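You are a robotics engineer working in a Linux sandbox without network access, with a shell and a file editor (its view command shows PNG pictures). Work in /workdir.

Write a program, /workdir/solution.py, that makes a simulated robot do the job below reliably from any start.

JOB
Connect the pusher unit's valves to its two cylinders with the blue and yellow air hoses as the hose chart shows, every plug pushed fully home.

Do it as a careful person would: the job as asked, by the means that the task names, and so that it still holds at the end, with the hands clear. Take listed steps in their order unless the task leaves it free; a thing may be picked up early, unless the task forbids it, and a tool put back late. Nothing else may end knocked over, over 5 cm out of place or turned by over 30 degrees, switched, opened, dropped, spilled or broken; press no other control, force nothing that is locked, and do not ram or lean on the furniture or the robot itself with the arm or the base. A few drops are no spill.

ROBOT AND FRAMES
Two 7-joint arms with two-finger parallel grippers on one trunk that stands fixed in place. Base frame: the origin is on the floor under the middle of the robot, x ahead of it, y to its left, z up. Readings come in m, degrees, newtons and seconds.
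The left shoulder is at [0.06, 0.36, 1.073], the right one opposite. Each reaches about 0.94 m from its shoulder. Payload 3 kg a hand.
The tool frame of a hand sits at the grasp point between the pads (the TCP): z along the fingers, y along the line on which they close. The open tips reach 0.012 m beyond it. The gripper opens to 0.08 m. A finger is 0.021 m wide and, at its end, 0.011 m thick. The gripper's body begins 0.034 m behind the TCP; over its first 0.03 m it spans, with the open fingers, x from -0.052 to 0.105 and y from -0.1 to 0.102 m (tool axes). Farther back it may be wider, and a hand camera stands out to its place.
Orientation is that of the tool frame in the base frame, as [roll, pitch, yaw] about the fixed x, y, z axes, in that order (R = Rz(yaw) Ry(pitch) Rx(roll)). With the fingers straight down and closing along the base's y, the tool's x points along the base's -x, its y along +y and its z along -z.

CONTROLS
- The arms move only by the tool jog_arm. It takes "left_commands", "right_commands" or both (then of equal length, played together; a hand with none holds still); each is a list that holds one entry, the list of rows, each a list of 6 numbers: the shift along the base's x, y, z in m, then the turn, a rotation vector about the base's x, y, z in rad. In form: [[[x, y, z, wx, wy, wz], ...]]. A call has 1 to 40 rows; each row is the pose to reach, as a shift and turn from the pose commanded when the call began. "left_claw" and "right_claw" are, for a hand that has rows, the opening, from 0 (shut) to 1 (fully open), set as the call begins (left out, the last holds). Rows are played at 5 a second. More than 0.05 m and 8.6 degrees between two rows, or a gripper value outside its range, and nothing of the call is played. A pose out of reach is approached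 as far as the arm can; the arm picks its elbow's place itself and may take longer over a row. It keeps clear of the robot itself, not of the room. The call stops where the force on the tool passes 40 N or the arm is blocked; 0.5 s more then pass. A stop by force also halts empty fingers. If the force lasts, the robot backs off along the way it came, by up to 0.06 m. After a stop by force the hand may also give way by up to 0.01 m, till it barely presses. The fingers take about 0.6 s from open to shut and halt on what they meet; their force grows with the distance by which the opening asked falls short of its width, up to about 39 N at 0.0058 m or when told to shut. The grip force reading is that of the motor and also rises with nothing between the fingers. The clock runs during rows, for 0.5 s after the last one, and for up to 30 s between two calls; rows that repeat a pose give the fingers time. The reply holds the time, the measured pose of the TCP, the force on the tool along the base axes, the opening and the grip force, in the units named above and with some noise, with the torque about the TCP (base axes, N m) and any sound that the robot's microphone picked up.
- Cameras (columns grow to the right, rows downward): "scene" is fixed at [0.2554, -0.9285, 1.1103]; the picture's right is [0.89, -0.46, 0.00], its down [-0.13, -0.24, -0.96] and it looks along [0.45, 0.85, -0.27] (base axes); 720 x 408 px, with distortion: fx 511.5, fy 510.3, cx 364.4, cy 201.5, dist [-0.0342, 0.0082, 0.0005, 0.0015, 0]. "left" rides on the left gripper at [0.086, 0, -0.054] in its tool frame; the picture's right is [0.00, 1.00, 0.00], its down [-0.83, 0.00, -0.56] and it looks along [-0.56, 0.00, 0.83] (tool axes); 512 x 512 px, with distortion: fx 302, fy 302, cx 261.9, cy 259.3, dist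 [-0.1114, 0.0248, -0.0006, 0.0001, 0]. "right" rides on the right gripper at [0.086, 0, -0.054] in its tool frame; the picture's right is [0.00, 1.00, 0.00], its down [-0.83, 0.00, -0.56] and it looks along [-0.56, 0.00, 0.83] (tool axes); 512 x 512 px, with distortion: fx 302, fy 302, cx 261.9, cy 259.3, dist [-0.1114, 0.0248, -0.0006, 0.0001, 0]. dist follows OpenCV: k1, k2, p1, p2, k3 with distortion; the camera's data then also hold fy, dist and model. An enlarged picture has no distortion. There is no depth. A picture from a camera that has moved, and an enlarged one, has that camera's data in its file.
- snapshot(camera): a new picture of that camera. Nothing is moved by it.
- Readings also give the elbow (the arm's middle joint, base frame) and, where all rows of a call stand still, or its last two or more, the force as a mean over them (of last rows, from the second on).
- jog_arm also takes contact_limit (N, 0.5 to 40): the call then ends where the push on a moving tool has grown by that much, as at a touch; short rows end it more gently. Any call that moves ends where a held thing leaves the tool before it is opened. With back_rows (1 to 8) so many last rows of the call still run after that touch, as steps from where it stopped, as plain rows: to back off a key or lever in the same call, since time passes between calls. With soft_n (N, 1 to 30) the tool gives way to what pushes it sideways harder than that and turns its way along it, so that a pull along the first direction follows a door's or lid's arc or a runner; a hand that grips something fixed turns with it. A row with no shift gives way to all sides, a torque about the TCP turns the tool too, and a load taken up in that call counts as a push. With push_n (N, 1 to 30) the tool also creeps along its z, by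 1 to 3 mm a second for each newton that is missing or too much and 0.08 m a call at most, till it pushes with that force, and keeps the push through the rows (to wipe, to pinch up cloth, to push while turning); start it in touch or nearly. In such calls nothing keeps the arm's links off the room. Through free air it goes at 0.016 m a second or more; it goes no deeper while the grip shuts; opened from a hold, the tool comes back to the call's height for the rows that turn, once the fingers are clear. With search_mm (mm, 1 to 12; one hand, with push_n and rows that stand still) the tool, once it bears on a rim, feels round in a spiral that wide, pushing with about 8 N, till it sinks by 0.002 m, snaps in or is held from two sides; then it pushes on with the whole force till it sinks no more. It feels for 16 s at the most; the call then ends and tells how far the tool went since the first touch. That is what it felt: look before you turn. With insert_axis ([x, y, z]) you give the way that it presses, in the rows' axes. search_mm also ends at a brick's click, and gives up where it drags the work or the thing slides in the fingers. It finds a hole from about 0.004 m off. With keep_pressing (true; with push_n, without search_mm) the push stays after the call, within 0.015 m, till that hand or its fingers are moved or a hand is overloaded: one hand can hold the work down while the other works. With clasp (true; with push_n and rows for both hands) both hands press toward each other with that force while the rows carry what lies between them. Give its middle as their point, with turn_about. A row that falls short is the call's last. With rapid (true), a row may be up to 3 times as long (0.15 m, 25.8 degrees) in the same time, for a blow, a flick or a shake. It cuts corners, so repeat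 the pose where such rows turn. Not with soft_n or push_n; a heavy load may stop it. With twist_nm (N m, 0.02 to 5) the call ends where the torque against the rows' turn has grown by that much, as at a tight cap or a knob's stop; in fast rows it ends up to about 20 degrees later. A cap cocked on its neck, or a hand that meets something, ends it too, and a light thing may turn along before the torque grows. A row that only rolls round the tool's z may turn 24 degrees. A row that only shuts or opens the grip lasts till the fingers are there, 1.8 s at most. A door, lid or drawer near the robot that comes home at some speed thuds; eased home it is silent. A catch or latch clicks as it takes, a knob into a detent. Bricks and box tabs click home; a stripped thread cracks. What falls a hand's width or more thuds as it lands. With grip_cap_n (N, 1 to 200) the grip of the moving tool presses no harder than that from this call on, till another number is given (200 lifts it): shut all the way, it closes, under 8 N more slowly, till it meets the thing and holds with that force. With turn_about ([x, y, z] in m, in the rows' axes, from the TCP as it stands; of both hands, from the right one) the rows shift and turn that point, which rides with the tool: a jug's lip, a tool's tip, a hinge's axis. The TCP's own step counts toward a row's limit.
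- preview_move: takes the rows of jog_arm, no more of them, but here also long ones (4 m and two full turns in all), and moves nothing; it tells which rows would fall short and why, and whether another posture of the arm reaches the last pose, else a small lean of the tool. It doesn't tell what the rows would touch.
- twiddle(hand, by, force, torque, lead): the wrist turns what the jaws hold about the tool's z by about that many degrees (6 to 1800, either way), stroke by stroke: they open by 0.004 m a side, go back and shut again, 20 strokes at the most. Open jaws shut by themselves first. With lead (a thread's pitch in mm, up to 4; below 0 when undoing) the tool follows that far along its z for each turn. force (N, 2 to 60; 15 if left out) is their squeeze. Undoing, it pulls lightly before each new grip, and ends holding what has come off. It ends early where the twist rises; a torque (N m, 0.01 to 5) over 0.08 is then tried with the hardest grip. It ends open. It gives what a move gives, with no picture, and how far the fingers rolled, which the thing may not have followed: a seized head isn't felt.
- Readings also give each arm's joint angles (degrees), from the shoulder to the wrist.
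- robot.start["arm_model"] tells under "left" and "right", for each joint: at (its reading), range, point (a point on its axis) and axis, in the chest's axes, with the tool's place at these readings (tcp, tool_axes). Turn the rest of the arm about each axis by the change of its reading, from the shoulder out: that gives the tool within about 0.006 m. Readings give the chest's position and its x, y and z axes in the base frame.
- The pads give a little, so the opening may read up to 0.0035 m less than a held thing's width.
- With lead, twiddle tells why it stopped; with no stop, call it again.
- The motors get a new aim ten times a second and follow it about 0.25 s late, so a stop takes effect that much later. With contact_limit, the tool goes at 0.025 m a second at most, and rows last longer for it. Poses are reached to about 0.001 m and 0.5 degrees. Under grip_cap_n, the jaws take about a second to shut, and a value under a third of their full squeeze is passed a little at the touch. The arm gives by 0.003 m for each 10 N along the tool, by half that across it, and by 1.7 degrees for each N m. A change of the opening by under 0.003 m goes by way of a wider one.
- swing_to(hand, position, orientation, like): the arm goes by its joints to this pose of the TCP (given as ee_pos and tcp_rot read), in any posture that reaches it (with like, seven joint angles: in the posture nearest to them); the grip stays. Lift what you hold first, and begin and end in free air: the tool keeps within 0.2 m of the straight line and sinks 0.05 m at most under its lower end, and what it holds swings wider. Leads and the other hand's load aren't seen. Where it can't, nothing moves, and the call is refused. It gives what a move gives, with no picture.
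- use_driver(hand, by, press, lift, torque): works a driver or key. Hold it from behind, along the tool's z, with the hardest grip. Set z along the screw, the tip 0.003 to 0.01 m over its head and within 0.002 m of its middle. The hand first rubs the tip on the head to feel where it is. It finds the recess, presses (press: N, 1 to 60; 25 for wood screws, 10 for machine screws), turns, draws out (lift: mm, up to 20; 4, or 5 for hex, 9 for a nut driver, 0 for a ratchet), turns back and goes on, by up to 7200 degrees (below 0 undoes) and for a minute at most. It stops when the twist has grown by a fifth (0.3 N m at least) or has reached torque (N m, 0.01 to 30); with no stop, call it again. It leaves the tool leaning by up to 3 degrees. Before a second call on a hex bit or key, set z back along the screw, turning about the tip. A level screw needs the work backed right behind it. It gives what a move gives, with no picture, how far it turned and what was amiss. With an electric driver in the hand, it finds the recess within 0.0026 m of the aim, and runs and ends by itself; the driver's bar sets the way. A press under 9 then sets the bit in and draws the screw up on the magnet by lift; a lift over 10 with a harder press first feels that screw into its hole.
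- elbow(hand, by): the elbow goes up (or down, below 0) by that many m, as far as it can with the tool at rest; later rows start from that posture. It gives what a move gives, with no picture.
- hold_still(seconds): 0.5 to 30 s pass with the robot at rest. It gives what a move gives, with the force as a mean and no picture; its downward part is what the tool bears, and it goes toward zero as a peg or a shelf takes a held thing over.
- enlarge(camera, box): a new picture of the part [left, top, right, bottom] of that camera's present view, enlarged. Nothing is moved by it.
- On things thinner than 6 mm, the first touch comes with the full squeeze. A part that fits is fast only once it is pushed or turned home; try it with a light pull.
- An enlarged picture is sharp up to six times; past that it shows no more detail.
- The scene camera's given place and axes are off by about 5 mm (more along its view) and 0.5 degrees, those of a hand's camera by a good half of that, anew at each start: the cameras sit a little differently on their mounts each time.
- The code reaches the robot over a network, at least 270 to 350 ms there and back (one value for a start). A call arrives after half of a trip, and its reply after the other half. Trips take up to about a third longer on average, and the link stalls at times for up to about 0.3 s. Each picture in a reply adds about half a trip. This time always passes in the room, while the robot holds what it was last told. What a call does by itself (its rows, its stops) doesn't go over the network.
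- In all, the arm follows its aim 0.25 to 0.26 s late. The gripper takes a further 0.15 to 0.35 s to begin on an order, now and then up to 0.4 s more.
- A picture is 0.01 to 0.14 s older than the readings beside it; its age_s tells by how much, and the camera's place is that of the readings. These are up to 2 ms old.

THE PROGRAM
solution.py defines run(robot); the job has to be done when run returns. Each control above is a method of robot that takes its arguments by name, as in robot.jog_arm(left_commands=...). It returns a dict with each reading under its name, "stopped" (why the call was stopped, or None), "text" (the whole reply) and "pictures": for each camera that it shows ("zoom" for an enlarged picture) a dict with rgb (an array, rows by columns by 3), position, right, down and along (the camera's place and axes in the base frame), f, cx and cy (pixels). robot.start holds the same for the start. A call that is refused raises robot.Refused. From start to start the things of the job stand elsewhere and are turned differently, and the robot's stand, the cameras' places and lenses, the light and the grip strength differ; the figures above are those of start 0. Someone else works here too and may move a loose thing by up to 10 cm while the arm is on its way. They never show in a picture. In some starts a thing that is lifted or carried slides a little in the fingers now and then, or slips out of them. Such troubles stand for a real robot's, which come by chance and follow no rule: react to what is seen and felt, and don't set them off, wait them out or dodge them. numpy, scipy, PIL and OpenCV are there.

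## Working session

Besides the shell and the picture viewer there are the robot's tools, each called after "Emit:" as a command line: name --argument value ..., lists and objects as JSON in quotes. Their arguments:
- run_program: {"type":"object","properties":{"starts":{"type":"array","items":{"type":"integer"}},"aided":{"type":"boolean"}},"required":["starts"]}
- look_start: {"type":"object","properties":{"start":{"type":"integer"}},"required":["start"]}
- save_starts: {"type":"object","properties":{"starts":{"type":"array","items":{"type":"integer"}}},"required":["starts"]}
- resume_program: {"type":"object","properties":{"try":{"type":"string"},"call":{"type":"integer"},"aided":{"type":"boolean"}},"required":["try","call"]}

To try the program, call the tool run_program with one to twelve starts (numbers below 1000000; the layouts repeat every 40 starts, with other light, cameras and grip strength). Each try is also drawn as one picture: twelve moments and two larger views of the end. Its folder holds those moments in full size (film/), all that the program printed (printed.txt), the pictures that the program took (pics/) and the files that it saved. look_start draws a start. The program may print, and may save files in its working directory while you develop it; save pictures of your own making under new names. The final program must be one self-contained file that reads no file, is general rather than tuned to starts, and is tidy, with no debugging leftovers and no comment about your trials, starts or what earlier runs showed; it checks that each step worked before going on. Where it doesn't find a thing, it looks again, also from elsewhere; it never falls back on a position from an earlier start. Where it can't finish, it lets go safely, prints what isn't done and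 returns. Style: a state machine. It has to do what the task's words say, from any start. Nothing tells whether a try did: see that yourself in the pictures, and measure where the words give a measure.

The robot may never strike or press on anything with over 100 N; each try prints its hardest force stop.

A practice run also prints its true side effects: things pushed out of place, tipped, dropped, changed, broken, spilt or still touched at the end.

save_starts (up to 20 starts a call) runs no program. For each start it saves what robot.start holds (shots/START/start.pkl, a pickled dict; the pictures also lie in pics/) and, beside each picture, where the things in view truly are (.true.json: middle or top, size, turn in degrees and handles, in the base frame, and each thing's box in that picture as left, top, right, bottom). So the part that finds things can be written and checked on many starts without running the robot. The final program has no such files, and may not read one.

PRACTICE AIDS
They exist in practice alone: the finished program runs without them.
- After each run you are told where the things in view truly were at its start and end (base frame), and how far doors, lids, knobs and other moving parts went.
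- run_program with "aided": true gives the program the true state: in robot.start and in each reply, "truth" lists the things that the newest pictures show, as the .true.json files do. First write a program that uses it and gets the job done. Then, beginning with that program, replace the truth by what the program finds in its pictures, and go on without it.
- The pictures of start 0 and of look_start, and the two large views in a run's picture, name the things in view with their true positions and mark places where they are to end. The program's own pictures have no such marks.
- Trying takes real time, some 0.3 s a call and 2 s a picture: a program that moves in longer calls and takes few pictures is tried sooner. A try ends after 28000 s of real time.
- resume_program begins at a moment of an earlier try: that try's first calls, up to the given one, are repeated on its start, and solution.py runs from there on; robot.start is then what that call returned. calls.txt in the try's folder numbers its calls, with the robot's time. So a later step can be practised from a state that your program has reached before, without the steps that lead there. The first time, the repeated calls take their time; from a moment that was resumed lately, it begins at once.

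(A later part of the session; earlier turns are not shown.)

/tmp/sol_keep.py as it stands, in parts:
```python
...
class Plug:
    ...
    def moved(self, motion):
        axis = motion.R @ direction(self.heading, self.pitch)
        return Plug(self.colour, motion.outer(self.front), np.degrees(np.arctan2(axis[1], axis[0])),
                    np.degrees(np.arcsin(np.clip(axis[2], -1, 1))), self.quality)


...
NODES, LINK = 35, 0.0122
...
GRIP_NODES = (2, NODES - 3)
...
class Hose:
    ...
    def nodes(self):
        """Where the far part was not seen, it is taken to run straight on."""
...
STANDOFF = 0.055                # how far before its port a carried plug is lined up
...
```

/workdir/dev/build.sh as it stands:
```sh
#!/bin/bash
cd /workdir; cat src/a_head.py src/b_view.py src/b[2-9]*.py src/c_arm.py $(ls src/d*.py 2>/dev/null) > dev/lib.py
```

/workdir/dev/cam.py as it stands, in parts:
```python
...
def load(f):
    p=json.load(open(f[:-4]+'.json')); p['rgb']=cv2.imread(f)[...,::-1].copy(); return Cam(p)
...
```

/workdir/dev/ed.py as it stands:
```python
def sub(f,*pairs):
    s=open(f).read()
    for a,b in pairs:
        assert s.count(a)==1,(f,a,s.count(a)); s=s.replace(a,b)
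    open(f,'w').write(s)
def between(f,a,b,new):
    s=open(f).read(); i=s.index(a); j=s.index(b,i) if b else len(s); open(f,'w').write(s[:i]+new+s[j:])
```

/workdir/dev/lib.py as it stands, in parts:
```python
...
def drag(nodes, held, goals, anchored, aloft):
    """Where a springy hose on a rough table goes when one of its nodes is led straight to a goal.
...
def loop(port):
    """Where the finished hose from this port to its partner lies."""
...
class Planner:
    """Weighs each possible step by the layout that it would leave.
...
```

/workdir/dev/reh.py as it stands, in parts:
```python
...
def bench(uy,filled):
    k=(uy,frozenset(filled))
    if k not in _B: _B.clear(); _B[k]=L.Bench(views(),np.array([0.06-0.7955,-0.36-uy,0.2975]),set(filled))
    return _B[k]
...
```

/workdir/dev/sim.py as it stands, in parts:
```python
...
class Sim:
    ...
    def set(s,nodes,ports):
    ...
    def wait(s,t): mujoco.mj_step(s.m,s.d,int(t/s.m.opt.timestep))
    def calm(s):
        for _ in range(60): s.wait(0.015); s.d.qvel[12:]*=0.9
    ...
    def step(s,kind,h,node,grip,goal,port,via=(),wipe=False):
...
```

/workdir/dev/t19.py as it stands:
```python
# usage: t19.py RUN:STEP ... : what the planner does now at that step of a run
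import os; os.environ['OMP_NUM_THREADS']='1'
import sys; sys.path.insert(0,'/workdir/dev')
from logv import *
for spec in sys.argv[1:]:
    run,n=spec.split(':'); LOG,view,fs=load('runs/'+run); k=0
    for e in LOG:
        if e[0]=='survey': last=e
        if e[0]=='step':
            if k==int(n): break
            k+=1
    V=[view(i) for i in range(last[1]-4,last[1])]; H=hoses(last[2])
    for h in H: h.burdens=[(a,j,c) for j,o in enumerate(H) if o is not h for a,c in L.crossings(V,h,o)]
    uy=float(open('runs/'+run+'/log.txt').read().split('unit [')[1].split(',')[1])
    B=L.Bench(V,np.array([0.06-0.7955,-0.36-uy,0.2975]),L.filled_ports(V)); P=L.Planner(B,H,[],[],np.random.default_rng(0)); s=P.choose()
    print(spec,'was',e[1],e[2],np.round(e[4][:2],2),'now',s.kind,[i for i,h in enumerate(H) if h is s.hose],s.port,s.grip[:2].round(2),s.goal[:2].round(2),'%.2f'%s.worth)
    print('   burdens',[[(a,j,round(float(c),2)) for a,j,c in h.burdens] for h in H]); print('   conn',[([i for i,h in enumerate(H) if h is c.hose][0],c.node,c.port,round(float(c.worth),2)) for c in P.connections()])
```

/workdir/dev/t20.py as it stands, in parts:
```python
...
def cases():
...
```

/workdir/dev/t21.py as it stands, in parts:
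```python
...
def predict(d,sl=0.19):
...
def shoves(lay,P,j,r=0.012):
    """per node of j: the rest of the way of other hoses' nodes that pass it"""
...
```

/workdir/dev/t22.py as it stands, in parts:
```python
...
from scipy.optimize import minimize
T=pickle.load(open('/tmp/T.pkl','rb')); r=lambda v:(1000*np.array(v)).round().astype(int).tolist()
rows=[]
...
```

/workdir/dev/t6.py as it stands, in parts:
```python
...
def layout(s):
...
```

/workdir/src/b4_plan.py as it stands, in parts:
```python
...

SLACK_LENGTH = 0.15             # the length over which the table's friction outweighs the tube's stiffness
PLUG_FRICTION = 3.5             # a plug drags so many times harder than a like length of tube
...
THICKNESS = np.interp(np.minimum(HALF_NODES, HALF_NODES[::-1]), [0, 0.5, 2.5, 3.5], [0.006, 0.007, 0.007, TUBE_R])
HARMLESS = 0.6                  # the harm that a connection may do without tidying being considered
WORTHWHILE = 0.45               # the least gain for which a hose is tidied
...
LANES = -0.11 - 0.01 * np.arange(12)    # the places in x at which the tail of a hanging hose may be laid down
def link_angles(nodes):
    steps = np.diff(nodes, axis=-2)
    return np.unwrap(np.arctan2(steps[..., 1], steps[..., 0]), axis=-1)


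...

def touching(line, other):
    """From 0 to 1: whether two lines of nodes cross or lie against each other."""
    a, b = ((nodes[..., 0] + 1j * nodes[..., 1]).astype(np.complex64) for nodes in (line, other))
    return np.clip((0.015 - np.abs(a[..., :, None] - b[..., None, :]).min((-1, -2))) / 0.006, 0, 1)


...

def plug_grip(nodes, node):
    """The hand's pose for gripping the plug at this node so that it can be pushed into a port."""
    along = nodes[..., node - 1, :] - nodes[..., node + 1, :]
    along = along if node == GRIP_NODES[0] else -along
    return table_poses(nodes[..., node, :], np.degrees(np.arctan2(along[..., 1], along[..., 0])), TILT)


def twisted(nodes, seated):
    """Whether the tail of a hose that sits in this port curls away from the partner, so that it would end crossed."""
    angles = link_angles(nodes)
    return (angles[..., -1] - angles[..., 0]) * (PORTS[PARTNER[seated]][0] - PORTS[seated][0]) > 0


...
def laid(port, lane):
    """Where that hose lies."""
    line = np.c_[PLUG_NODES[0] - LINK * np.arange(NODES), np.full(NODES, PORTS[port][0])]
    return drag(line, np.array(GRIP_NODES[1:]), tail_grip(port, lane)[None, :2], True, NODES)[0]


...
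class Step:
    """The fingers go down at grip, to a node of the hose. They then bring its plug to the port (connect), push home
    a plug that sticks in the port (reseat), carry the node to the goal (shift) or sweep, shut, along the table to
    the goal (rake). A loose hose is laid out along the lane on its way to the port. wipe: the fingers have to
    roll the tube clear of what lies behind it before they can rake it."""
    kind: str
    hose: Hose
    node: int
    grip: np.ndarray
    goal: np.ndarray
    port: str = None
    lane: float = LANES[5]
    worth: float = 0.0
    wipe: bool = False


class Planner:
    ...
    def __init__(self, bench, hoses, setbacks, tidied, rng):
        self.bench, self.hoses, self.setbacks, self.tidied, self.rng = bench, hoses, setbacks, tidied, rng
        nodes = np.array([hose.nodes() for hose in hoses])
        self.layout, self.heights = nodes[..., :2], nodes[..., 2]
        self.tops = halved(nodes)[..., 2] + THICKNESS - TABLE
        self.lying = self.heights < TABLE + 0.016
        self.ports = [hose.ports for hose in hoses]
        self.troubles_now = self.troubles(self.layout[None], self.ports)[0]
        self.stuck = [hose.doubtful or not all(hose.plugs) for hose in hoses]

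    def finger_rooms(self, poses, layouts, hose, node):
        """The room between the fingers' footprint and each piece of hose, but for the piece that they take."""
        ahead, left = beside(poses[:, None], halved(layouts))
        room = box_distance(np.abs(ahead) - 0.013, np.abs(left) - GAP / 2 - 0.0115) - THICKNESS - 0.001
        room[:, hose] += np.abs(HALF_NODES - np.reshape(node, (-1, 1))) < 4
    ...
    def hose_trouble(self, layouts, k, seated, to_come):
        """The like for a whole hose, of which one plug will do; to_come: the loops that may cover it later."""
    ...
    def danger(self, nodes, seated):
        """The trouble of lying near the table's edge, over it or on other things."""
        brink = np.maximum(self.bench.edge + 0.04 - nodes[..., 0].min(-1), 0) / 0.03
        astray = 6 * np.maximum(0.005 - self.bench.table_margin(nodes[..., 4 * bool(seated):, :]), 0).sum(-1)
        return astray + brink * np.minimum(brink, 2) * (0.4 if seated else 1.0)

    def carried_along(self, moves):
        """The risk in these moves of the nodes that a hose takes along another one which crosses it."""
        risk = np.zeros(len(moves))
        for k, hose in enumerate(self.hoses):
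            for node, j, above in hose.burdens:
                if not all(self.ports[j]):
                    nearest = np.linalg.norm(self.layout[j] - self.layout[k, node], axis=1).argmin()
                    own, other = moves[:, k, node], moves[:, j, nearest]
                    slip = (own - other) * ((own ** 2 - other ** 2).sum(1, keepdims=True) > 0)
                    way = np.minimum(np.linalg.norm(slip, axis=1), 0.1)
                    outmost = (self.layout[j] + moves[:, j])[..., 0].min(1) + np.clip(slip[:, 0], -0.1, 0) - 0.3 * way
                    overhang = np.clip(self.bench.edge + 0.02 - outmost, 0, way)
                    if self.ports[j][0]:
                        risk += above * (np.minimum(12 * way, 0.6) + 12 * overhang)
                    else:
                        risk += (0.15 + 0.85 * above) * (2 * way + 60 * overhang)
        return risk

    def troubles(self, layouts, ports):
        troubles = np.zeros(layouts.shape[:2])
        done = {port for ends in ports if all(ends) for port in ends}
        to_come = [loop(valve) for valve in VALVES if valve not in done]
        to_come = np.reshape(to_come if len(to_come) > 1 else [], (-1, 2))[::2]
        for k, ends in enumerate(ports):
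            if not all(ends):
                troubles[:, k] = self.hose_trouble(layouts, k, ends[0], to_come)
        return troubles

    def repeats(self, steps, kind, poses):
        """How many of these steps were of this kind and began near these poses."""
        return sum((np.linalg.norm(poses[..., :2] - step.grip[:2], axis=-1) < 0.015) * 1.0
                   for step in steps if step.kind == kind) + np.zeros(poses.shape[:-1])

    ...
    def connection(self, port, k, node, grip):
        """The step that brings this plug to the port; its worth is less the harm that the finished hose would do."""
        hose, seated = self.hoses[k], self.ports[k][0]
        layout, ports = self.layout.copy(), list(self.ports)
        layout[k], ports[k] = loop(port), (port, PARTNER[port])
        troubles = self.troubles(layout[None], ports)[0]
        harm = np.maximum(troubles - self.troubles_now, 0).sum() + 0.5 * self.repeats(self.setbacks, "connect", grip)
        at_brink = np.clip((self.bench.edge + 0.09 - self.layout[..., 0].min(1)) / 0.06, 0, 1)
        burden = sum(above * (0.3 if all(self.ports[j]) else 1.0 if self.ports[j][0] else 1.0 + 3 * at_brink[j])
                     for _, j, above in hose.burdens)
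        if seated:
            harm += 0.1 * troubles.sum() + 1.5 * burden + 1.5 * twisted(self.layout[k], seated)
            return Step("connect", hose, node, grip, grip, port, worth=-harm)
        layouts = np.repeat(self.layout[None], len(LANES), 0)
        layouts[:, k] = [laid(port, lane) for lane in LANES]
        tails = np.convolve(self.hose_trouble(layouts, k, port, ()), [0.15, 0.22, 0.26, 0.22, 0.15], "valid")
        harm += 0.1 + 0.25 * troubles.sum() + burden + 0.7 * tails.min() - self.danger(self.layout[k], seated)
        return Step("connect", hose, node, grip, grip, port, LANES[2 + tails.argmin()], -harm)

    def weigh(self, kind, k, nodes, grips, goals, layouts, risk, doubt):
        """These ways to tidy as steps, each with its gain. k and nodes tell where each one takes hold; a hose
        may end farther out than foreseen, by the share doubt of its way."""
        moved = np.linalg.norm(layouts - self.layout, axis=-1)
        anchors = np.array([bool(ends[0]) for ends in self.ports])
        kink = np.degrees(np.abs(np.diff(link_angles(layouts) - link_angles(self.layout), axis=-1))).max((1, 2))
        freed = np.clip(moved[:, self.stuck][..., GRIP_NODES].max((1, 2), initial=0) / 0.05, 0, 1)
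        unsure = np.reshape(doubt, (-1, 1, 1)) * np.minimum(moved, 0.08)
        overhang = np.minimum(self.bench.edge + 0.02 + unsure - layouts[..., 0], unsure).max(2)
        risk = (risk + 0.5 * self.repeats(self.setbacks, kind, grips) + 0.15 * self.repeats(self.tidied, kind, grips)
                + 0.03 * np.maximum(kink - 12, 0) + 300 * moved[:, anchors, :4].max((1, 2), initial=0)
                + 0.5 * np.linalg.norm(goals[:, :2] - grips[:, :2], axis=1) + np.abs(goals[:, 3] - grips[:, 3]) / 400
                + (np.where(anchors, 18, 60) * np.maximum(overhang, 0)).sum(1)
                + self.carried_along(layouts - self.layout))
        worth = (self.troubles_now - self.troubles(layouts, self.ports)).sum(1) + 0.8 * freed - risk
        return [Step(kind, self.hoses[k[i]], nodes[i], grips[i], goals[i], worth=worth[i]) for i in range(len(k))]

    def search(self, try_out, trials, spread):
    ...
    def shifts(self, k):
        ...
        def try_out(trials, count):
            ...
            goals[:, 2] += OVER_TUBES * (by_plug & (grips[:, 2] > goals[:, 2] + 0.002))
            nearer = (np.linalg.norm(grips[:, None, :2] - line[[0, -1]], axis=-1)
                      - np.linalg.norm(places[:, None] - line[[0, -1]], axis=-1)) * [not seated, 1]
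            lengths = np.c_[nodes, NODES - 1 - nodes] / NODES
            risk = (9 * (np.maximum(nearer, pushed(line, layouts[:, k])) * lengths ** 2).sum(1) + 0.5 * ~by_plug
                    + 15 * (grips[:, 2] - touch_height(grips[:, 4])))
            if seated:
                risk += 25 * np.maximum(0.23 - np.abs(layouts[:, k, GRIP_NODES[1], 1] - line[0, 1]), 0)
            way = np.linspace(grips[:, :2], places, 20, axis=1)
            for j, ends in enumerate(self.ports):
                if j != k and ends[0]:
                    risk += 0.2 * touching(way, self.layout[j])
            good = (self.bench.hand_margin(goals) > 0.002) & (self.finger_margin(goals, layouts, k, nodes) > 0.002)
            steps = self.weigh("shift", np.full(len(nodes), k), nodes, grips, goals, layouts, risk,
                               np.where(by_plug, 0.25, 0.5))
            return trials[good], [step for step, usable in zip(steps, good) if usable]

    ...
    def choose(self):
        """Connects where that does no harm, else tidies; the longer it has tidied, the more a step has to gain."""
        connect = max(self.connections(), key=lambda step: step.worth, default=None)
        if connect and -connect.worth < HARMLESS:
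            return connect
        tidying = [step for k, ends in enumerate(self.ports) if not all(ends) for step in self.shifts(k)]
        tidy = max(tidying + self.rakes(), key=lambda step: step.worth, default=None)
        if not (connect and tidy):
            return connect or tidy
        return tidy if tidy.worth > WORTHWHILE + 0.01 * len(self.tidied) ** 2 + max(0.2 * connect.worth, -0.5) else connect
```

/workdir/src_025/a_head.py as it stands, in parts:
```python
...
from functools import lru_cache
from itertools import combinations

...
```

```bash
cd /workdir; cat > dev/t23.py <<'EOF'
import os; os.environ['OMP_NUM_THREADS']='1'
import sys,pickle; sys.path.insert(0,'/workdir/dev')
import lib as L, numpy as np
D=pickle.load(open('dev/moves.pkl','rb')); r=lambda v:(1000*np.array(v)).round().astype(int).tolist()
for kind in ('connectL','connect'):
    o=[]
    for d in D:
        if d['kind']!=kind or int(d['run'][:3])<20: continue
        for j in range(4):
            a=d['after'][j]
            if j==d['k'] or all(d['ports'][j]) or not d['sure'][j] or (a is not None and (not a[1] or a[2])): continue
            line=d['before'][j]; own=d['before'][d['k']]
            if a is None: o.append((1,d['run'],d['n'],'lost')); continue
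            m=(a[0]-line)[[1,-2]]; g=np.linalg.norm(line[:,None,:2]-own[:,:2],axis=-1); b,c=np.unravel_index(g.argmin(),g.shape)
            o.append((-m[:,0].min(),d['run'],d['n'],d['port'],'seated' if d['ports'][j][0] else 'loose','moves',r(m[:,:2]),'x0',r(line[[1,-2],0]),'gap',r(g.min()),int(b),int(c),'dz',r(line[b,2]-own[c,2]),'held',d['node']))
    o.sort(key=lambda x:-x[0]); print(kind,len(o))
    for x in o[:16]: print(r(x[0]),*x[1:])
EOF
python3 dev/t23.py; python3 - <<'EOF'
import pickle,numpy as np
T=pickle.load(open('/tmp/T.pkl','rb')); r=lambda v:(1000*np.array(v)).round().astype(int).tolist()
o=[]
for t in T:
    d=t['d']
    if d['kind']!='shift' or t['hit'] or t['act'] is None: continue
    n=np.linalg.norm(t['sh'],axis=1); m=np.linalg.norm(t['act']-t['line'],axis=1)
    own=d['before'][d['k']]; line=d['before'][t['j']]; g=np.linalg.norm(line[:,None,:2]-own[:,:2],axis=-1); b,c=np.unravel_index(g.argmin(),g.shape)
    if n.max()>0.03 or m.max()>0.015: o.append((r(m.max()),d['run'][1:].replace('_start',':'),d['n'],r(-(t['act']-t['line'])[[1,-2],0].min()),'sh',r(t['sh'][n.argmax()]),'out',r(-t['sh'][:,0].min()),'gap',r(g.min()),'from held',abs(int(c)-d['node']),'dz',r(line[b,2]-own[c,2])))
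o.sort(key=lambda x:-x[0]); print(len(o),[x[0] for x in o])
for x in o[:22]: print(*x)
EOF
```

```text
connectL 254
60 025_start18 7 2B seated moves [[0, 0], [-60, -26]] x0 [-6, -126] gap 5 14 23 dz 0 held 2
43 021_start24 2 2A loose moves [[-38, 15], [-43, -1]] x0 [-70, -133] gap 41 19 9 dz 0 held 2
42 032_start85 7 2B loose moves [[4, 18], [-42, 31]] x0 [-166, -37] gap 6 26 26 dz 0 held 2
38 020_start32 2 2B loose moves [[-38, 16], [2, 1]] x0 [-41, -175] gap 3 9 25 dz 1 held 2
25 025_start23 7 1A loose moves [[-24, -12], [-25, -12]] x0 [-156, -50] gap 4 25 11 dz 0 held 32
18 021_start24 2 2A loose moves [[-18, 10], [-10, 2]] x0 [-110, -217] gap 28 19 1 dz -1 held 2
15 025_start18 3 1B loose moves [[-15, 0], [-11, 7]] x0 [-174, -68] gap 7 16 25 dz 0 held 2
14 025_start29 4 1B loose moves [[-13, -12], [-14, -2]] x0 [-153, -85] gap 6 25 24 dz 0 held 2
12 030_start51 1 1B loose moves [[41, -14], [-12, -2]] x0 [-122, -170] gap 7 23 8 dz 0 held 32
11 025_start4 5 2A loose moves [[-10, -21], [-11, -17]] x0 [-211, -122] gap 4 14 8 dz 0 held 32
8 032_start58 3 2A loose moves [[-7, -13], [-8, -15]] x0 [-138, -161] gap 7 17 13 dz 0 held 2
8 031_start28 0 2A loose moves [[-8, -29], [8, -28]] x0 [-183, -45] gap 31 11 0 dz -4 held 2
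7 025_start29 2 1A loose moves [[-6, -12], [-7, -5]] x0 [-78, -148] gap 11 34 3 dz 1 held 32
6 025_start4 5 2A loose moves [[-6, -10], [-6, 2]] x0 [-170, -124] gap 6 10 6 dz 0 held 32
6 030_start40 5 2A loose moves [[-3, -2], [-6, -3]] x0 [-121, -138] gap 5 11 21 dz 0 held 32
5 021_start37 4 2A loose moves [[-4, 2], [-5, 0]] x0 [-51, -171] gap 32 27 0 dz -3 held 2
connect 221
50 030_start50 2 pusher 1 OUT loose moves [[-41, -33], [-50, -18]] x0 [-153, -146] gap 16 34 14 dz 3 held 32
41 025_start28 6 pusher 2 BACK loose moves [[-41, 0], [-37, -24]] x0 [-193, -99] gap 3 31 11 dz -13 held 32
24 025_start34 6 pusher 1 BACK loose moves [[-24, 4], [-20, -1]] x0 [-133, -157] gap 6 4 14 dz 0 held 32
23 030_start53 3 pusher 2 OUT loose moves [[-22, -2], [-23, -1]] x0 [-161, -185] gap 6 0 18 dz -4 held 32
23 025_start26 2 pusher 1 OUT loose moves [[-23, -30], [-2, -26]] x0 [-151, -146] gap 32 0 13 dz 2 held 32
21 032_start55 2 pusher 1 OUT loose moves [[-21, -33], [-5, -17]] x0 [-133, -27] gap 16 0 13 dz 6 held 32
21 021_start24 6 pusher 1 OUT loose moves [[-21, -16], [-5, 0]] x0 [-114, -220] gap 6 3 12 dz 0 held 32
20 025_start34 8 pusher 2 OUT loose moves [[-20, 4], [-13, 5]] x0 [-179, -116] gap 27 0 17 dz 3 held 32
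18 030_start52 7 pusher 1 BACK loose moves [[-10, -4], [-18, -6]] x0 [-110, -145] gap 4 34 16 dz 1 held 32
17 032_start44 3 pusher 2 BACK loose moves [[-17, 23], [1, 19]] x0 [-142, -122] gap 1 0 15 dz 9 held 32
14 025_start34 3 pusher 2 BACK loose moves [[1, 6], [-14, 6]] x0 [-92, -168] gap 29 34 17 dz 4 held 32
11 030_start53 1 pusher 1 OUT loose moves [[-11, -7], [-6, -7]] x0 [-144, -198] gap 30 0 13 dz 4 held 32
10 025_start18 6 pusher 1 OUT seated moves [[0, 0], [-10, -14]] x0 [-6, -115] gap 5 18 16 dz 0 held 32
6 030_start47 3 pusher 2 BACK loose moves [[-6, 0], [-5, -1]] x0 [-163, -143] gap 1 30 16 dz -3 held 32
6 025_start34 3 pusher 2 BACK loose moves [[-1, 0], [-6, 1]] x0 [-127, -188] gap 71 34 14 dz 3 held 32
5 030_start42 9 pusher 2 BACK loose moves [[0, 0], [-5, 6]] x0 [-186, -131] gap 3 15 17 dz 0 held 32
70 [170, 150, 128, 61, 48, 35, 32, 29, 25, 17, 17, 16, 16, 15, 14, 12, 11, 10, 10, 10, 9, 9, 9, 8, 8, 8, 7, 7, 7, 6, 6, 6, 6, 5, 4, 3, 3, 3, 3, 3, 3, 3, 2, 2, 2, 2, 2, 2, 2, 2, 2, 2, 2, 2, 2, 2, 2, 2, 2, 1, 1, 1, 1, 1, 1, 1, 1, 1, 1, 1]
170 30:45 10 29 sh [-1, -168] out 1 gap 1 from held 21 dz 0
150 30:45 11 7 sh [19, 147] out 9 gap 5 from held 2 dz 2
128 30:45 9 30 sh [-34, 120] out 36 gap 1 from held 3 dz -2
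61 23:24 4 16 sh [24, -259] out 4 gap 3 from held 3 dz -3
48 30:45 8 -3 sh [49, -12] out 0 gap 4 from held 16 dz 4
35 21:39 6 4 sh [-51, 130] out 51 gap 5 from held 16 dz 0
32 30:47 5 -1 sh [-2, 39] out 2 gap 5 from held 21 dz 0
29 20:30 1 10 sh [43, -164] out 15 gap 4 from held 16 dz 10
25 30:45 0 23 sh [0, 0] out 0 gap 16 from held 2 dz -3
17 20:32 1 10 sh [-34, 204] out 34 gap 3 from held 12 dz 0
17 32:58 2 13 sh [-23, -14] out 23 gap 7 from held 2 dz 0
16 21:38 3 -1 sh [9, -158] out 0 gap 4 from held 8 dz 0
16 32:58 7 5 sh [52, -12] out 15 gap 3 from held 24 dz 0
15 25:28 1 11 sh [24, -27] out 0 gap 4 from held 9 dz -14
14 30:51 3 11 sh [56, -93] out 0 gap 3 from held 13 dz 9
12 30:52 1 11 sh [93, -78] out 0 gap 7 from held 9 dz -15
11 25:23 0 -8 sh [-65, -245] out 65 gap 4 from held 15 dz 0
10 21:24 0 8 sh [1, 99] out 1 gap 6 from held 23 dz 1
10 21:37 1 9 sh [96, -96] out 0 gap 5 from held 6 dz -4
10 30:45 12 5 sh [54, -168] out 0 gap 5 from held 2 dz -4
9 21:38 3 2 sh [9, -158] out 0 gap 6 from held 6 dz 3
9 23:24 0 8 sh [-1, 93] out 2 gap 6 from held 23 dz -1
```

```bash
cd /workdir; cp -r src src_032; cp dev/lib.py dev/lib_032.py; cat dev/ed.py; cat > dev/t24.py <<'EOF'
import os; os.environ['OMP_NUM_THREADS']='1'
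import sys,pickle; sys.path.insert(0,'/workdir/dev')
from t20 import *
from t21 import shoves
r=lambda v:(1000*np.array(v)).round().astype(int).tolist()
for sl in (0.12,0.15,0.18,0.22):
    L.SLACK_LENGTH=sl; E=[]
    for d,j,h,e,aloft,nh in cases():
        a=d['after'][j]; line=d['before'][j,:,:2]
        if not d['ports'][j][0] or all(d['ports'][j]) or not d['sure'][j] or a is None or not a[1] or a[2]: continue
        if np.linalg.norm(a[0][h,:2]-line[h])<0.3*np.linalg.norm(e-line[h]): continue
        p=L.drag(line,np.array([h]),e[None],True,aloft)[0]; E.append(np.linalg.norm(p-a[0][:,:2],axis=1)[[20,33]])
    print(sl,len(E),r(np.median(E,0)),r(np.mean(E,0)))
SH=np.interp(np.abs(np.arange(35)-np.array([[0],[34]])),[8,18],[1.2,0.7]); o=[]
for d in D:
    if d['kind']!='connect' or int(d['run'][:3])<20 or not d['ports'][d['k']][0]: continue
    lay=d['before'][...,:2]; P=lay.copy(); k=d['k']; P[k]=L.loop(d['ports'][k][0]); P[k,:,0]-=L.STANDOFF*np.linspace(0,1,35)
    for j in range(4):
        a=d['after'][j]
        if j==k or d['ports'][j][0] or not d['sure'][j] or a is None or not a[1] or a[2]: continue
        v=shoves(lay,P,j); b=(SH*(np.maximum(-v[:,0],0)+0.3*np.abs(v[:,1]))).max(1); y=-(a[0][:,:2]-lay[j])[[1,33],0]
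        o.append((y.max(),r(y),r(b),d['run'][1:].replace('_start',':'),d['n']))
o.sort(key=lambda x:-x[0]); print(*[x[1:] for x in o[:14]],sep='\n'); print('bounds of the rest',np.percentile([max(x[2]) for x in o[14:]],[25,50,75,90,100]),len(o))
EOF
python3 dev/t24.py
```

```text
def sub(f,*pairs):
    s=open(f).read()
    for a,b in pairs:
        assert s.count(a)==1,(f,a,s.count(a)); s=s.replace(a,b)
    open(f,'w').write(s)
def between(f,a,b,new):
    s=open(f).read(); i=s.index(a); j=s.index(b,i) if b else len(s); open(f,'w').write(s[:i]+new+s[j:])
0.12 92 [10, 16] [14, 24]
0.15 92 [11, 13] [14, 21]
0.18 92 [10, 12] [15, 25]
0.22 92 [10, 18] [15, 33]
([41, 50], [42, 72], '30:50', 2)
([41, 37], [25, 43], '25:28', 6)
([24, 20], [41, 24], '25:34', 6)
([22, 23], [71, 42], '30:53', 3)
([23, 2], [49, 29], '25:26', 2)
([21, 5], [59, 35], '32:55', 2)
([21, 5], [60, 35], '21:24', 6)
([20, 13], [41, 24], '25:34', 8)
([10, 18], [28, 47], '30:52', 7)
([17, -1], [61, 36], '32:44', 3)
([-1, 14], [22, 39], '25:34', 3)
([11, 6], [49, 29], '30:53', 1)
([6, 5], [35, 60], '30:47', 3)
([1, 6], [0, 0], '25:34', 3)
bounds of the rest [ 10.   31.   48.5  65.  121. ] 205
```

```bash
cd /workdir; python3 - <<'EOF'
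import sys; sys.path.insert(0,'dev')
from ed import *
f='src/b4_plan.py'
sub('src/a_head.py',("from itertools import combinations","from itertools import combinations, permutations"))
sub(f,("SLACK_LENGTH = 0.15 ","SLACK_LENGTH = 0.17 "),
("HARMLESS = 0.6 ","""# For either end of a hose: the share of a push at each node that it may have to go along with.
END_SHARES = np.interp(np.abs(np.arange(NODES) - [[0], [NODES - 1]]), [8, 18], [1.2, 0.7])
HARMLESS = 0.6 """),
("""    worth: float = 0.0
    wipe""","""    worth: float = 0.0
    peril: float = 0.0
    wipe"""),
("""def plug_grip(nodes, node):""",'''def outwardness(moves):
    """How much of these moves (complex: x, y) may turn into a move toward the table's edge."""
    return np.maximum(-moves.real, 0) + 0.25 * np.abs(moves.imag)


def plug_grip(nodes, node):'''),
("""    a, b = ((nodes[..., 0] + 1j * nodes[..., 1]).astype(np.complex64) for nodes in (line, other))
    return np.clip((0.015 - np.abs(a[..., :, None] - b[..., None, :]).min((-1, -2))) / 0.006, 0, 1)
""","""    gaps = np.abs(as_complex(line)[..., :, None] - as_complex(other)[..., None, :])
    return np.clip((0.015 - gaps.min((-1, -2))) / 0.006, 0, 1)
"""),
("""def touching(line, other):""","""def as_complex(points):
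    return (points[..., 0] + 1j * points[..., 1]).astype(np.complex64)


def touching(line, other):"""),
("""        self.ports = [hose.ports for hose in hoses]
""","""        self.ports = [hose.ports for hose in hoses]
        self.anchored = np.array([bool(ends[0]) for ends in self.ports])
        self.unfinished = np.array([not all(ends) for ends in self.ports])
        self.above = np.zeros((len(hoses), len(hoses)))     # the chance that the second hose lies on the first
        for k, hose in enumerate(hoses):
            for _, j, chance in hose.burdens:
                self.above[k, j] = max(self.above[k, j], chance)
"""))
between(f,"    def carried_along(self, moves):","    def troubles(self",'''    def shoves(self, layouts, share):
        """How far toward the edge each node may be taken along by the other hoses on their way to these layouts.
        share: how much of its way a hose passes on to one that doesn't lie on top of it."""
        places, moves = as_complex(self.layout), as_complex(layouts - self.layout)
        shoves = np.zeros(moves.shape)
        for k, j in permutations(range(len(places)), 2):
            if self.unfinished[j] and moves[:, k].any():
                way = np.abs(moves[:, k, :, None])
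                heading = moves[:, k, :, None] / (way + 1e-9)
                offsets = (places[j] - places[k, :, None]) * heading.conj()
                met = (np.abs(offsets.imag) < 0.008) & (offsets.real > -0.008)
                rest = met * np.clip(way - offsets.real + 0.006, 0, way) * outwardness(heading)
                shoves[:, j] = np.maximum(shoves[:, j], max(share, self.above[k, j]) * rest.max(1))
        return shoves

    def overhangs(self, shoves):
        """How far each hose may come to stick out over the table's edge through these shoves."""
        ends = (shoves[..., None, :] * END_SHARES).max(-1)
        return np.clip(self.bench.edge + 0.015 + ends - self.layout[:, [0, -1], 0], 0, 2 * ends).max(-1)

    def peril(self, overhangs):
        """A loose hose whose plug passes the edge slides off the table; a plugged one can be fetched back."""
        return (np.where(self.anchored, 18, 60 + 3000 * overhangs) * overhangs * self.unfinished).sum(-1)

''')
between(f,"        at_brink = np.clip(","    def weigh(",'''        burden = (self.above[k] * np.where(self.unfinished, 1.0, 0.3)).sum()
        if seated:
            layout[k] = loop(seated) - np.linspace(0, [STANDOFF, 0], NODES)
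            peril = self.peril(self.overhangs(self.shoves(layout[None], 0.55)))[0]
            harm += 0.1 * troubles.sum() + 1.5 * burden + 1.5 * twisted(self.layout[k], seated)
            return Step("connect", hose, node, grip, grip, port, worth=-harm - peril, peril=peril)
        shoves = 0.02 * touching(self.layout[k], self.layout) * (np.arange(len(ports)) != k) + 0.04 * self.above[k]
        peril = self.peril(self.overhangs(shoves[:, None]))
        layouts = np.repeat(self.layout[None], len(LANES), 0)
        layouts[:, k] = [laid(port, lane) for lane in LANES]
        tails = np.convolve(self.hose_trouble(layouts, k, port, ()), [0.15, 0.22, 0.26, 0.22, 0.15], "valid")
        harm += 0.1 + 0.25 * troubles.sum() + burden + 0.7 * tails.min() - self.danger(self.layout[k], seated)
        return Step("connect", hose, node, grip, grip, port, LANES[2 + tails.argmin()], -harm - peril, peril)

''')
between(f,"        moved = np.linalg.norm(layouts - self.layout, axis=-1)\n","        worth = (self.troubles_now",'''        moved = np.linalg.norm(layouts - self.layout, axis=-1)
        kink = np.degrees(np.abs(np.diff(link_angles(layouts) - link_angles(self.layout), axis=-1))).max((1, 2))
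        freed = np.clip(moved[:, self.stuck][..., GRIP_NODES].max((1, 2), initial=0) / 0.05, 0, 1)
        shoves = self.shoves(layouts, 1.0 if kind == "rake" else 0.3)
        upset = np.minimum(25 * shoves[:, self.anchored].max(2, initial=0), 0.6).sum(1)
        if kind == "rake":
            shoves = np.maximum(shoves, 0.85 * outwardness(as_complex(layouts - self.layout)))
        unsure = np.reshape(doubt, (-1, 1, 1)) * np.minimum(moved, 0.08 + 0.4 * np.maximum(moved - 0.08, 0))
        overhangs = np.minimum(self.bench.edge + 0.02 + unsure - layouts[..., 0], unsure).max(2)
        risk = (risk + 0.5 * self.repeats(self.setbacks, kind, grips) + 0.15 * self.repeats(self.tidied, kind, grips)
                + 0.03 * np.maximum(kink - 12, 0) + 300 * moved[:, self.anchored, :4].max((1, 2), initial=0)
                + 0.5 * np.linalg.norm(goals[:, :2] - grips[:, :2], axis=1) + np.abs(goals[:, 3] - grips[:, 3]) / 400
                + upset + self.peril(np.maximum(overhangs, self.overhangs(shoves))))
''')
sub(f,("""            way = np.linspace(grips[:, :2], places, 20, axis=1)
""","""            way = np.linspace(grips[:, :2], places, 20, axis=1)
"""),
("""        return tidy if tidy.worth > WORTHWHILE + 0.01 * len(self.tidied) ** 2 + max(0.2 * connect.worth, -0.5) else connect
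""","""        needed = WORTHWHILE + 0.01 * len(self.tidied) ** 2 + max(0.2 * connect.worth, -0.5) - 0.8 * connect.peril
        return tidy if tidy.worth > needed else connect
"""))
EOF
bash dev/build.sh; time python3 dev/t19.py 032_start54:0 030_start45:0 030_start42:2 030_start50:2 025_start28:6 030_start49:1 025_start18:0 030_start46:0
```

```text
032_start54:0 was rake 0 [-0.03  0.17] now rake [0] None [-0.06 -0.13] [-0.18 -0.13] 1.38
   burdens [[(11, 3, 0.0)], [(13, 2, 0.0)], [(23, 1, 1.0)], [(22, 0, 1.0)]]
   conn [(1, 32, '1A', -0.9), (1, 32, '2A', -0.95), (2, 2, '1B', -6.92), (2, 2, '2B', -6.92), (2, 32, '1B', -6.92), (2, 32, '2B', -6.92)]
030_start45:0 was shift 1 [-0.13  0.09] now connect [3] 1B [-0.23 -0.18] [-0.23 -0.18] -0.33
   burdens [[(21, 1, 0.5), (26, 2, 1.0)], [(15, 0, 0.5), (6, 3, 1.0)], [(25, 0, 0.0), (18, 3, 0.5)], [(12, 1, 0.0), (9, 2, 0.5)]]
   conn [(0, 2, '1A', -3.35), (0, 2, '2A', -3.35), (2, 2, '1B', -11.38), (2, 2, '2B', -11.42), (3, 32, '1B', -0.33), (3, 32, '2B', -0.34)]
030_start42:2 was shift 2 [-0.16  0.17] now shift [2] None [-0.16  0.17] [-0.21  0.17] 0.44
   burdens [[(11, 1, 0.43), (21, 2, 0.0), (4, 3, 0.0)], [(13, 0, 0.57)], [(5, 0, 1.0)], [(25, 0, 1.0)]]
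   conn [(0, 32, 'pusher 2 OUT', -0.82), (1, 32, '1A', -1.28), (2, 32, '1B', -1.97), (2, 32, '2B', -2.41)]
030_start50:2 was connect 0 [-0.16  0.34] now connect [0] pusher 1 OUT [-0.16  0.34] [-0.16  0.34] -0.12
   burdens [[(12, 3, 0.0)], [], [(10, 3, 0.42), (19, 3, 0.5)], [(26, 0, 1.0), (2, 2, 0.58), (11, 2, 0.5)]]
   conn [(0, 32, 'pusher 1 OUT', -0.12), (2, 2, '1B', -1.07), (2, 2, '2B', -0.84)]
025_start28:6 was connect 2 [-0.14 -0.34] now connect [2] pusher 2 BACK [-0.14 -0.34] [-0.14 -0.34] -0.03
   burdens [[(29, 1, 0.0), (11, 2, 1.0), (8, 3, 0.0), (19, 3, 0.0)], [(26, 0, 1.0), (30, 2, 1.0)], [(13, 0, 0.0), (3, 1, 0.0), (11, 3, 0.0)], [(25, 0, 1.0), (34, 0, 1.0), (31, 2, 1.0)]]
   conn [(1, 2, '1A', -1.44), (2, 32, 'pusher 2 BACK', -0.03), (3, 2, '1B', -1.53)]
030_start49:1 was rake 3 [-0.13  0.12] now shift [0] None [-0.23 -0.18] [-0.21 -0.21] 0.97
   burdens [[(19, 1, 0.5)], [(13, 0, 0.5), (8, 2, 1.0)], [(8, 1, 0.0)], []]
   conn [(0, 32, '1A', -2.41), (0, 32, '2A', -2.42), (1, 2, '1A', -17.61), (1, 2, '2A', -17.58), (2, 2, '1B', -4.18), (2, 2, '2B', -4.16), (2, 32, '1B', -4.18), (2, 32, '2B', -4.16)]
025_start18:0 was rake 3 [-0.03 -0.09] now rake [3] None [-0.02  0.08] [-0.17  0.08] 1.76
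   burdens [[], [], [], []]
   conn [(0, 2, '1A', -1.11), (0, 2, '2A', -1.1), (0, 32, '1A', -1.11), (0, 32, '2A', -1.1), (1, 2, '1A', -1.08), (1, 2, '2A', -1.04), (1, 32, '1A', -1.08), (1, 32, '2A', -1.04)]
030_start46:0 was rake 2 [-0.04  0.15] now rake [2] None [-0.04  0.17] [-0.15  0.19] 2.09
   burdens [[], [(11, 2, 0.0)], [(18, 1, 1.0)], []]
   conn [(0, 2, '1A', -0.99), (0, 2, '2A', -0.98), (0, 32, '1A', -0.99), (0, 32, '2A', -0.98), (3, 32, '1B', -0.88), (3, 32, '2B', -0.86)]
real	0m37.794s
user	0m32.056s
sys	0m1.051s
```

```bash
cd /workdir; grep -n "def peril" src/b4_plan.py; ls /tmp/reh 2>/dev/null | cut -d_ -f1 | sort | uniq -c; cat > dev/t25.py <<'EOF'
# the fall risk that the planner now sees in the recorded tidying steps
import os; os.environ['OMP_NUM_THREADS']='1'
import sys,pickle; sys.path.insert(0,'/workdir/dev')
import lib as L, numpy as np, t21
r=lambda v:(1000*np.array(v)).round().astype(int).tolist(); SL=L.SLACK_LENGTH
class B: edge=-0.254
o=[]
for d in t21.D:
    if d['kind']!='rake' or not all(d['sure']): continue
    P,hits=t21.predict(d,SL); p=L.Planner.__new__(L.Planner); p.bench=B; p.layout=d['before'][...,:2]; p.ports=d['ports']
    p.anchored=np.array([bool(e[0]) for e in p.ports]); p.unfinished=np.array([not all(e) for e in p.ports]); p.above=np.zeros((4,4))
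    sh=np.maximum(p.shoves(P[None],1.0),0.85*L.outwardness(L.as_complex(P[None]-p.layout))); ov=p.overhangs(sh)[0]; ends=(sh[0,:,None]*L.END_SHARES).max(-1)
    act=[(-1 if a is None else a[0][[0,-1],0].min()) for a,an in zip(d['after'],p.anchored) if not an] or [0]
    res=max([(-(a[0]-l)[[0,-1],0]-e).max() for a,l,e,an in zip(d['after'],d['before'],ends,p.anchored) if a is not None and a[1] and not a[2] and not an] or [-1])
    o.append((p.peril(ov),r(ov),r(min(act)),r(d['before'][~p.anchored][:,[0,-1],0].min(initial=0)),r(res),d['run'][1:].replace('_start',':'),d['n']))
o.sort(key=lambda x:-x[0]); print(len(o),np.percentile([x[0] for x in o],[25,50,75,90]).round(2),'resid',sorted(x[4] for x in o)[-8:])
for x in o[:22]: print('%.1f'%x[0],*x[1:])
EOF
python3 dev/t25.py
```

```text
269:    def peril(self, overhangs):
     10 base
     12 v1
     60 v2
     73 v3
120 [0.   0.   1.8  9.95] resid [10, 12, 12, 14, 14, 33, 35, 46]
25.7 [65, 28, 33, 0] -230 -242 -8 30:49 1
19.0 [65, 21, 0, 0] -221 -219 -14 25:4 0
17.3 [14, 0, 29, 53] -234 -229 -22 30:51 0
17.1 [32, 49, 0, 17] -228 -230 -18 15:9 0
14.6 [61, 0, 0, 0] -241 -235 35 20:32 0
14.4 [2, 59, 2, 0] -211 -195 -29 12:4 11
14.3 [0, 60, 0, 0] -195 -195 -39 12:4 9
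13.1 [0, 44, 30, 0] -1000 -200 -18 32:54 0
12.8 [38, 5, 6, 33] -221 -221 -34 15:4 4
10.9 [35, 4, 2, 31] -221 -221 -22 15:4 5
10.2 [1, 49, 1, 0] -242 -231 -20 30:49 0
10.2 [46, 11, 0, 0] -219 -218 0 15:4 0
9.9 [0, 15, 39, 13] -224 -230 -30 15:11 0
9.2 [46, 0, 0, 0] -239 -240 1 12:9 19
9.0 [42, 11, 0, 0] -212 -218 -31 12:4 0
6.2 [7, 35, 0, 0] -252 -226 6 15:11 2
6.2 [6, 30, 0, 13] -222 -221 5 15:4 6
5.7 [35, 0, 0, 0] -241 -206 -4 15:14 1
5.2 [0, 0, 0, 33] -212 -212 0 23:24 1
4.2 [0, 0, 29, 0] -203 -198 2 21:37 0
4.1 [16, 19, 0, 2] -221 -212 -7 15:4 3
3.5 [0, 9, 0, 21] -210 -212 -8 30:50 0
```

```bash
cd /workdir; cat > dev/t26.py <<'EOF'
# fits my rehearsal model to the recorded rakes
import os; os.environ['OMP_NUM_THREADS']='1'
from sim import *
D=[d for d in pickle.load(open('dev/moves.pkl','rb')) if d['kind']=='rake' and int(d['run'][:3])>=20 and all(d['sure']) and not any(p[0] for p in d['ports']) and all(a is not None and a[1] and not a[2] for a in d['after'])]
D=[d for d in D if np.linalg.norm(d['after'][d['k']][0][d['node'],:2]-d['before'][d['k'],d['node'],:2])>0.02][:24]
def job(k):
    S=Sim(**k); E=[]
    for d in D:
        N=d['before'].copy(); N[...,2]=T+0.008+0.006*np.argsort(np.argsort(N[...,2].mean(1)))[:,None]
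        S.set(N,[(None,None)]*4); S.calm(); pre=S.nodes(); S.step('rake',d['k'],d['node'],d['grip'],d['goal'],None); S.wait(0.5)
        a=np.array([x[0] for x in d['after']]); n=S.nodes(); E.append([np.linalg.norm((pre-d['before'])[:,[1,33],:2],axis=-1).mean(),np.minimum(np.linalg.norm((n-a)[:,[1,33],:2],axis=-1),0.1).mean(),np.clip((n-a)[:,[1,33],0],-.1,.1).mean()])
    return k,(1000*np.mean(E,0)).round(1)
if __name__=='__main__':
    import multiprocessing as mp; print(len(D))
    with mp.Pool(2) as p:
        for r in p.imap(job,[dict(lam=l,mu=m,plug=pl,muf=1.0) for l,m,pl in [(0.11,0.57,4.7),(0.13,0.57,4.7),(0.15,0.57,4.7),(0.11,0.3,4.7),(0.13,0.35,4.7),(0.15,0.8,4.7)]]): print(*r,flush=True)
EOF
time python3 dev/t26.py
```

```text
24
{'lam': 0.11, 'mu': 0.57, 'plug': 4.7, 'muf': 1.0} [ 2.3 11.2  2.6]
{'lam': 0.13, 'mu': 0.57, 'plug': 4.7, 'muf': 1.0} [ 2.8 11.1 -0.6]
{'lam': 0.15, 'mu': 0.57, 'plug': 4.7, 'muf': 1.0} [ 3.5 12.5 -4.2]
{'lam': 0.11, 'mu': 0.3, 'plug': 4.7, 'muf': 1.0} [2.5 9.5 1.6]
{'lam': 0.13, 'mu': 0.35, 'plug': 4.7, 'muf': 1.0} [ 3.  11.9 -1.7]
{'lam': 0.15, 'mu': 0.8, 'plug': 4.7, 'muf': 1.0} [ 3.4 12.8 -2.9]
real	4m13.098s
user	7m26.838s
sys	0m0.468s
```

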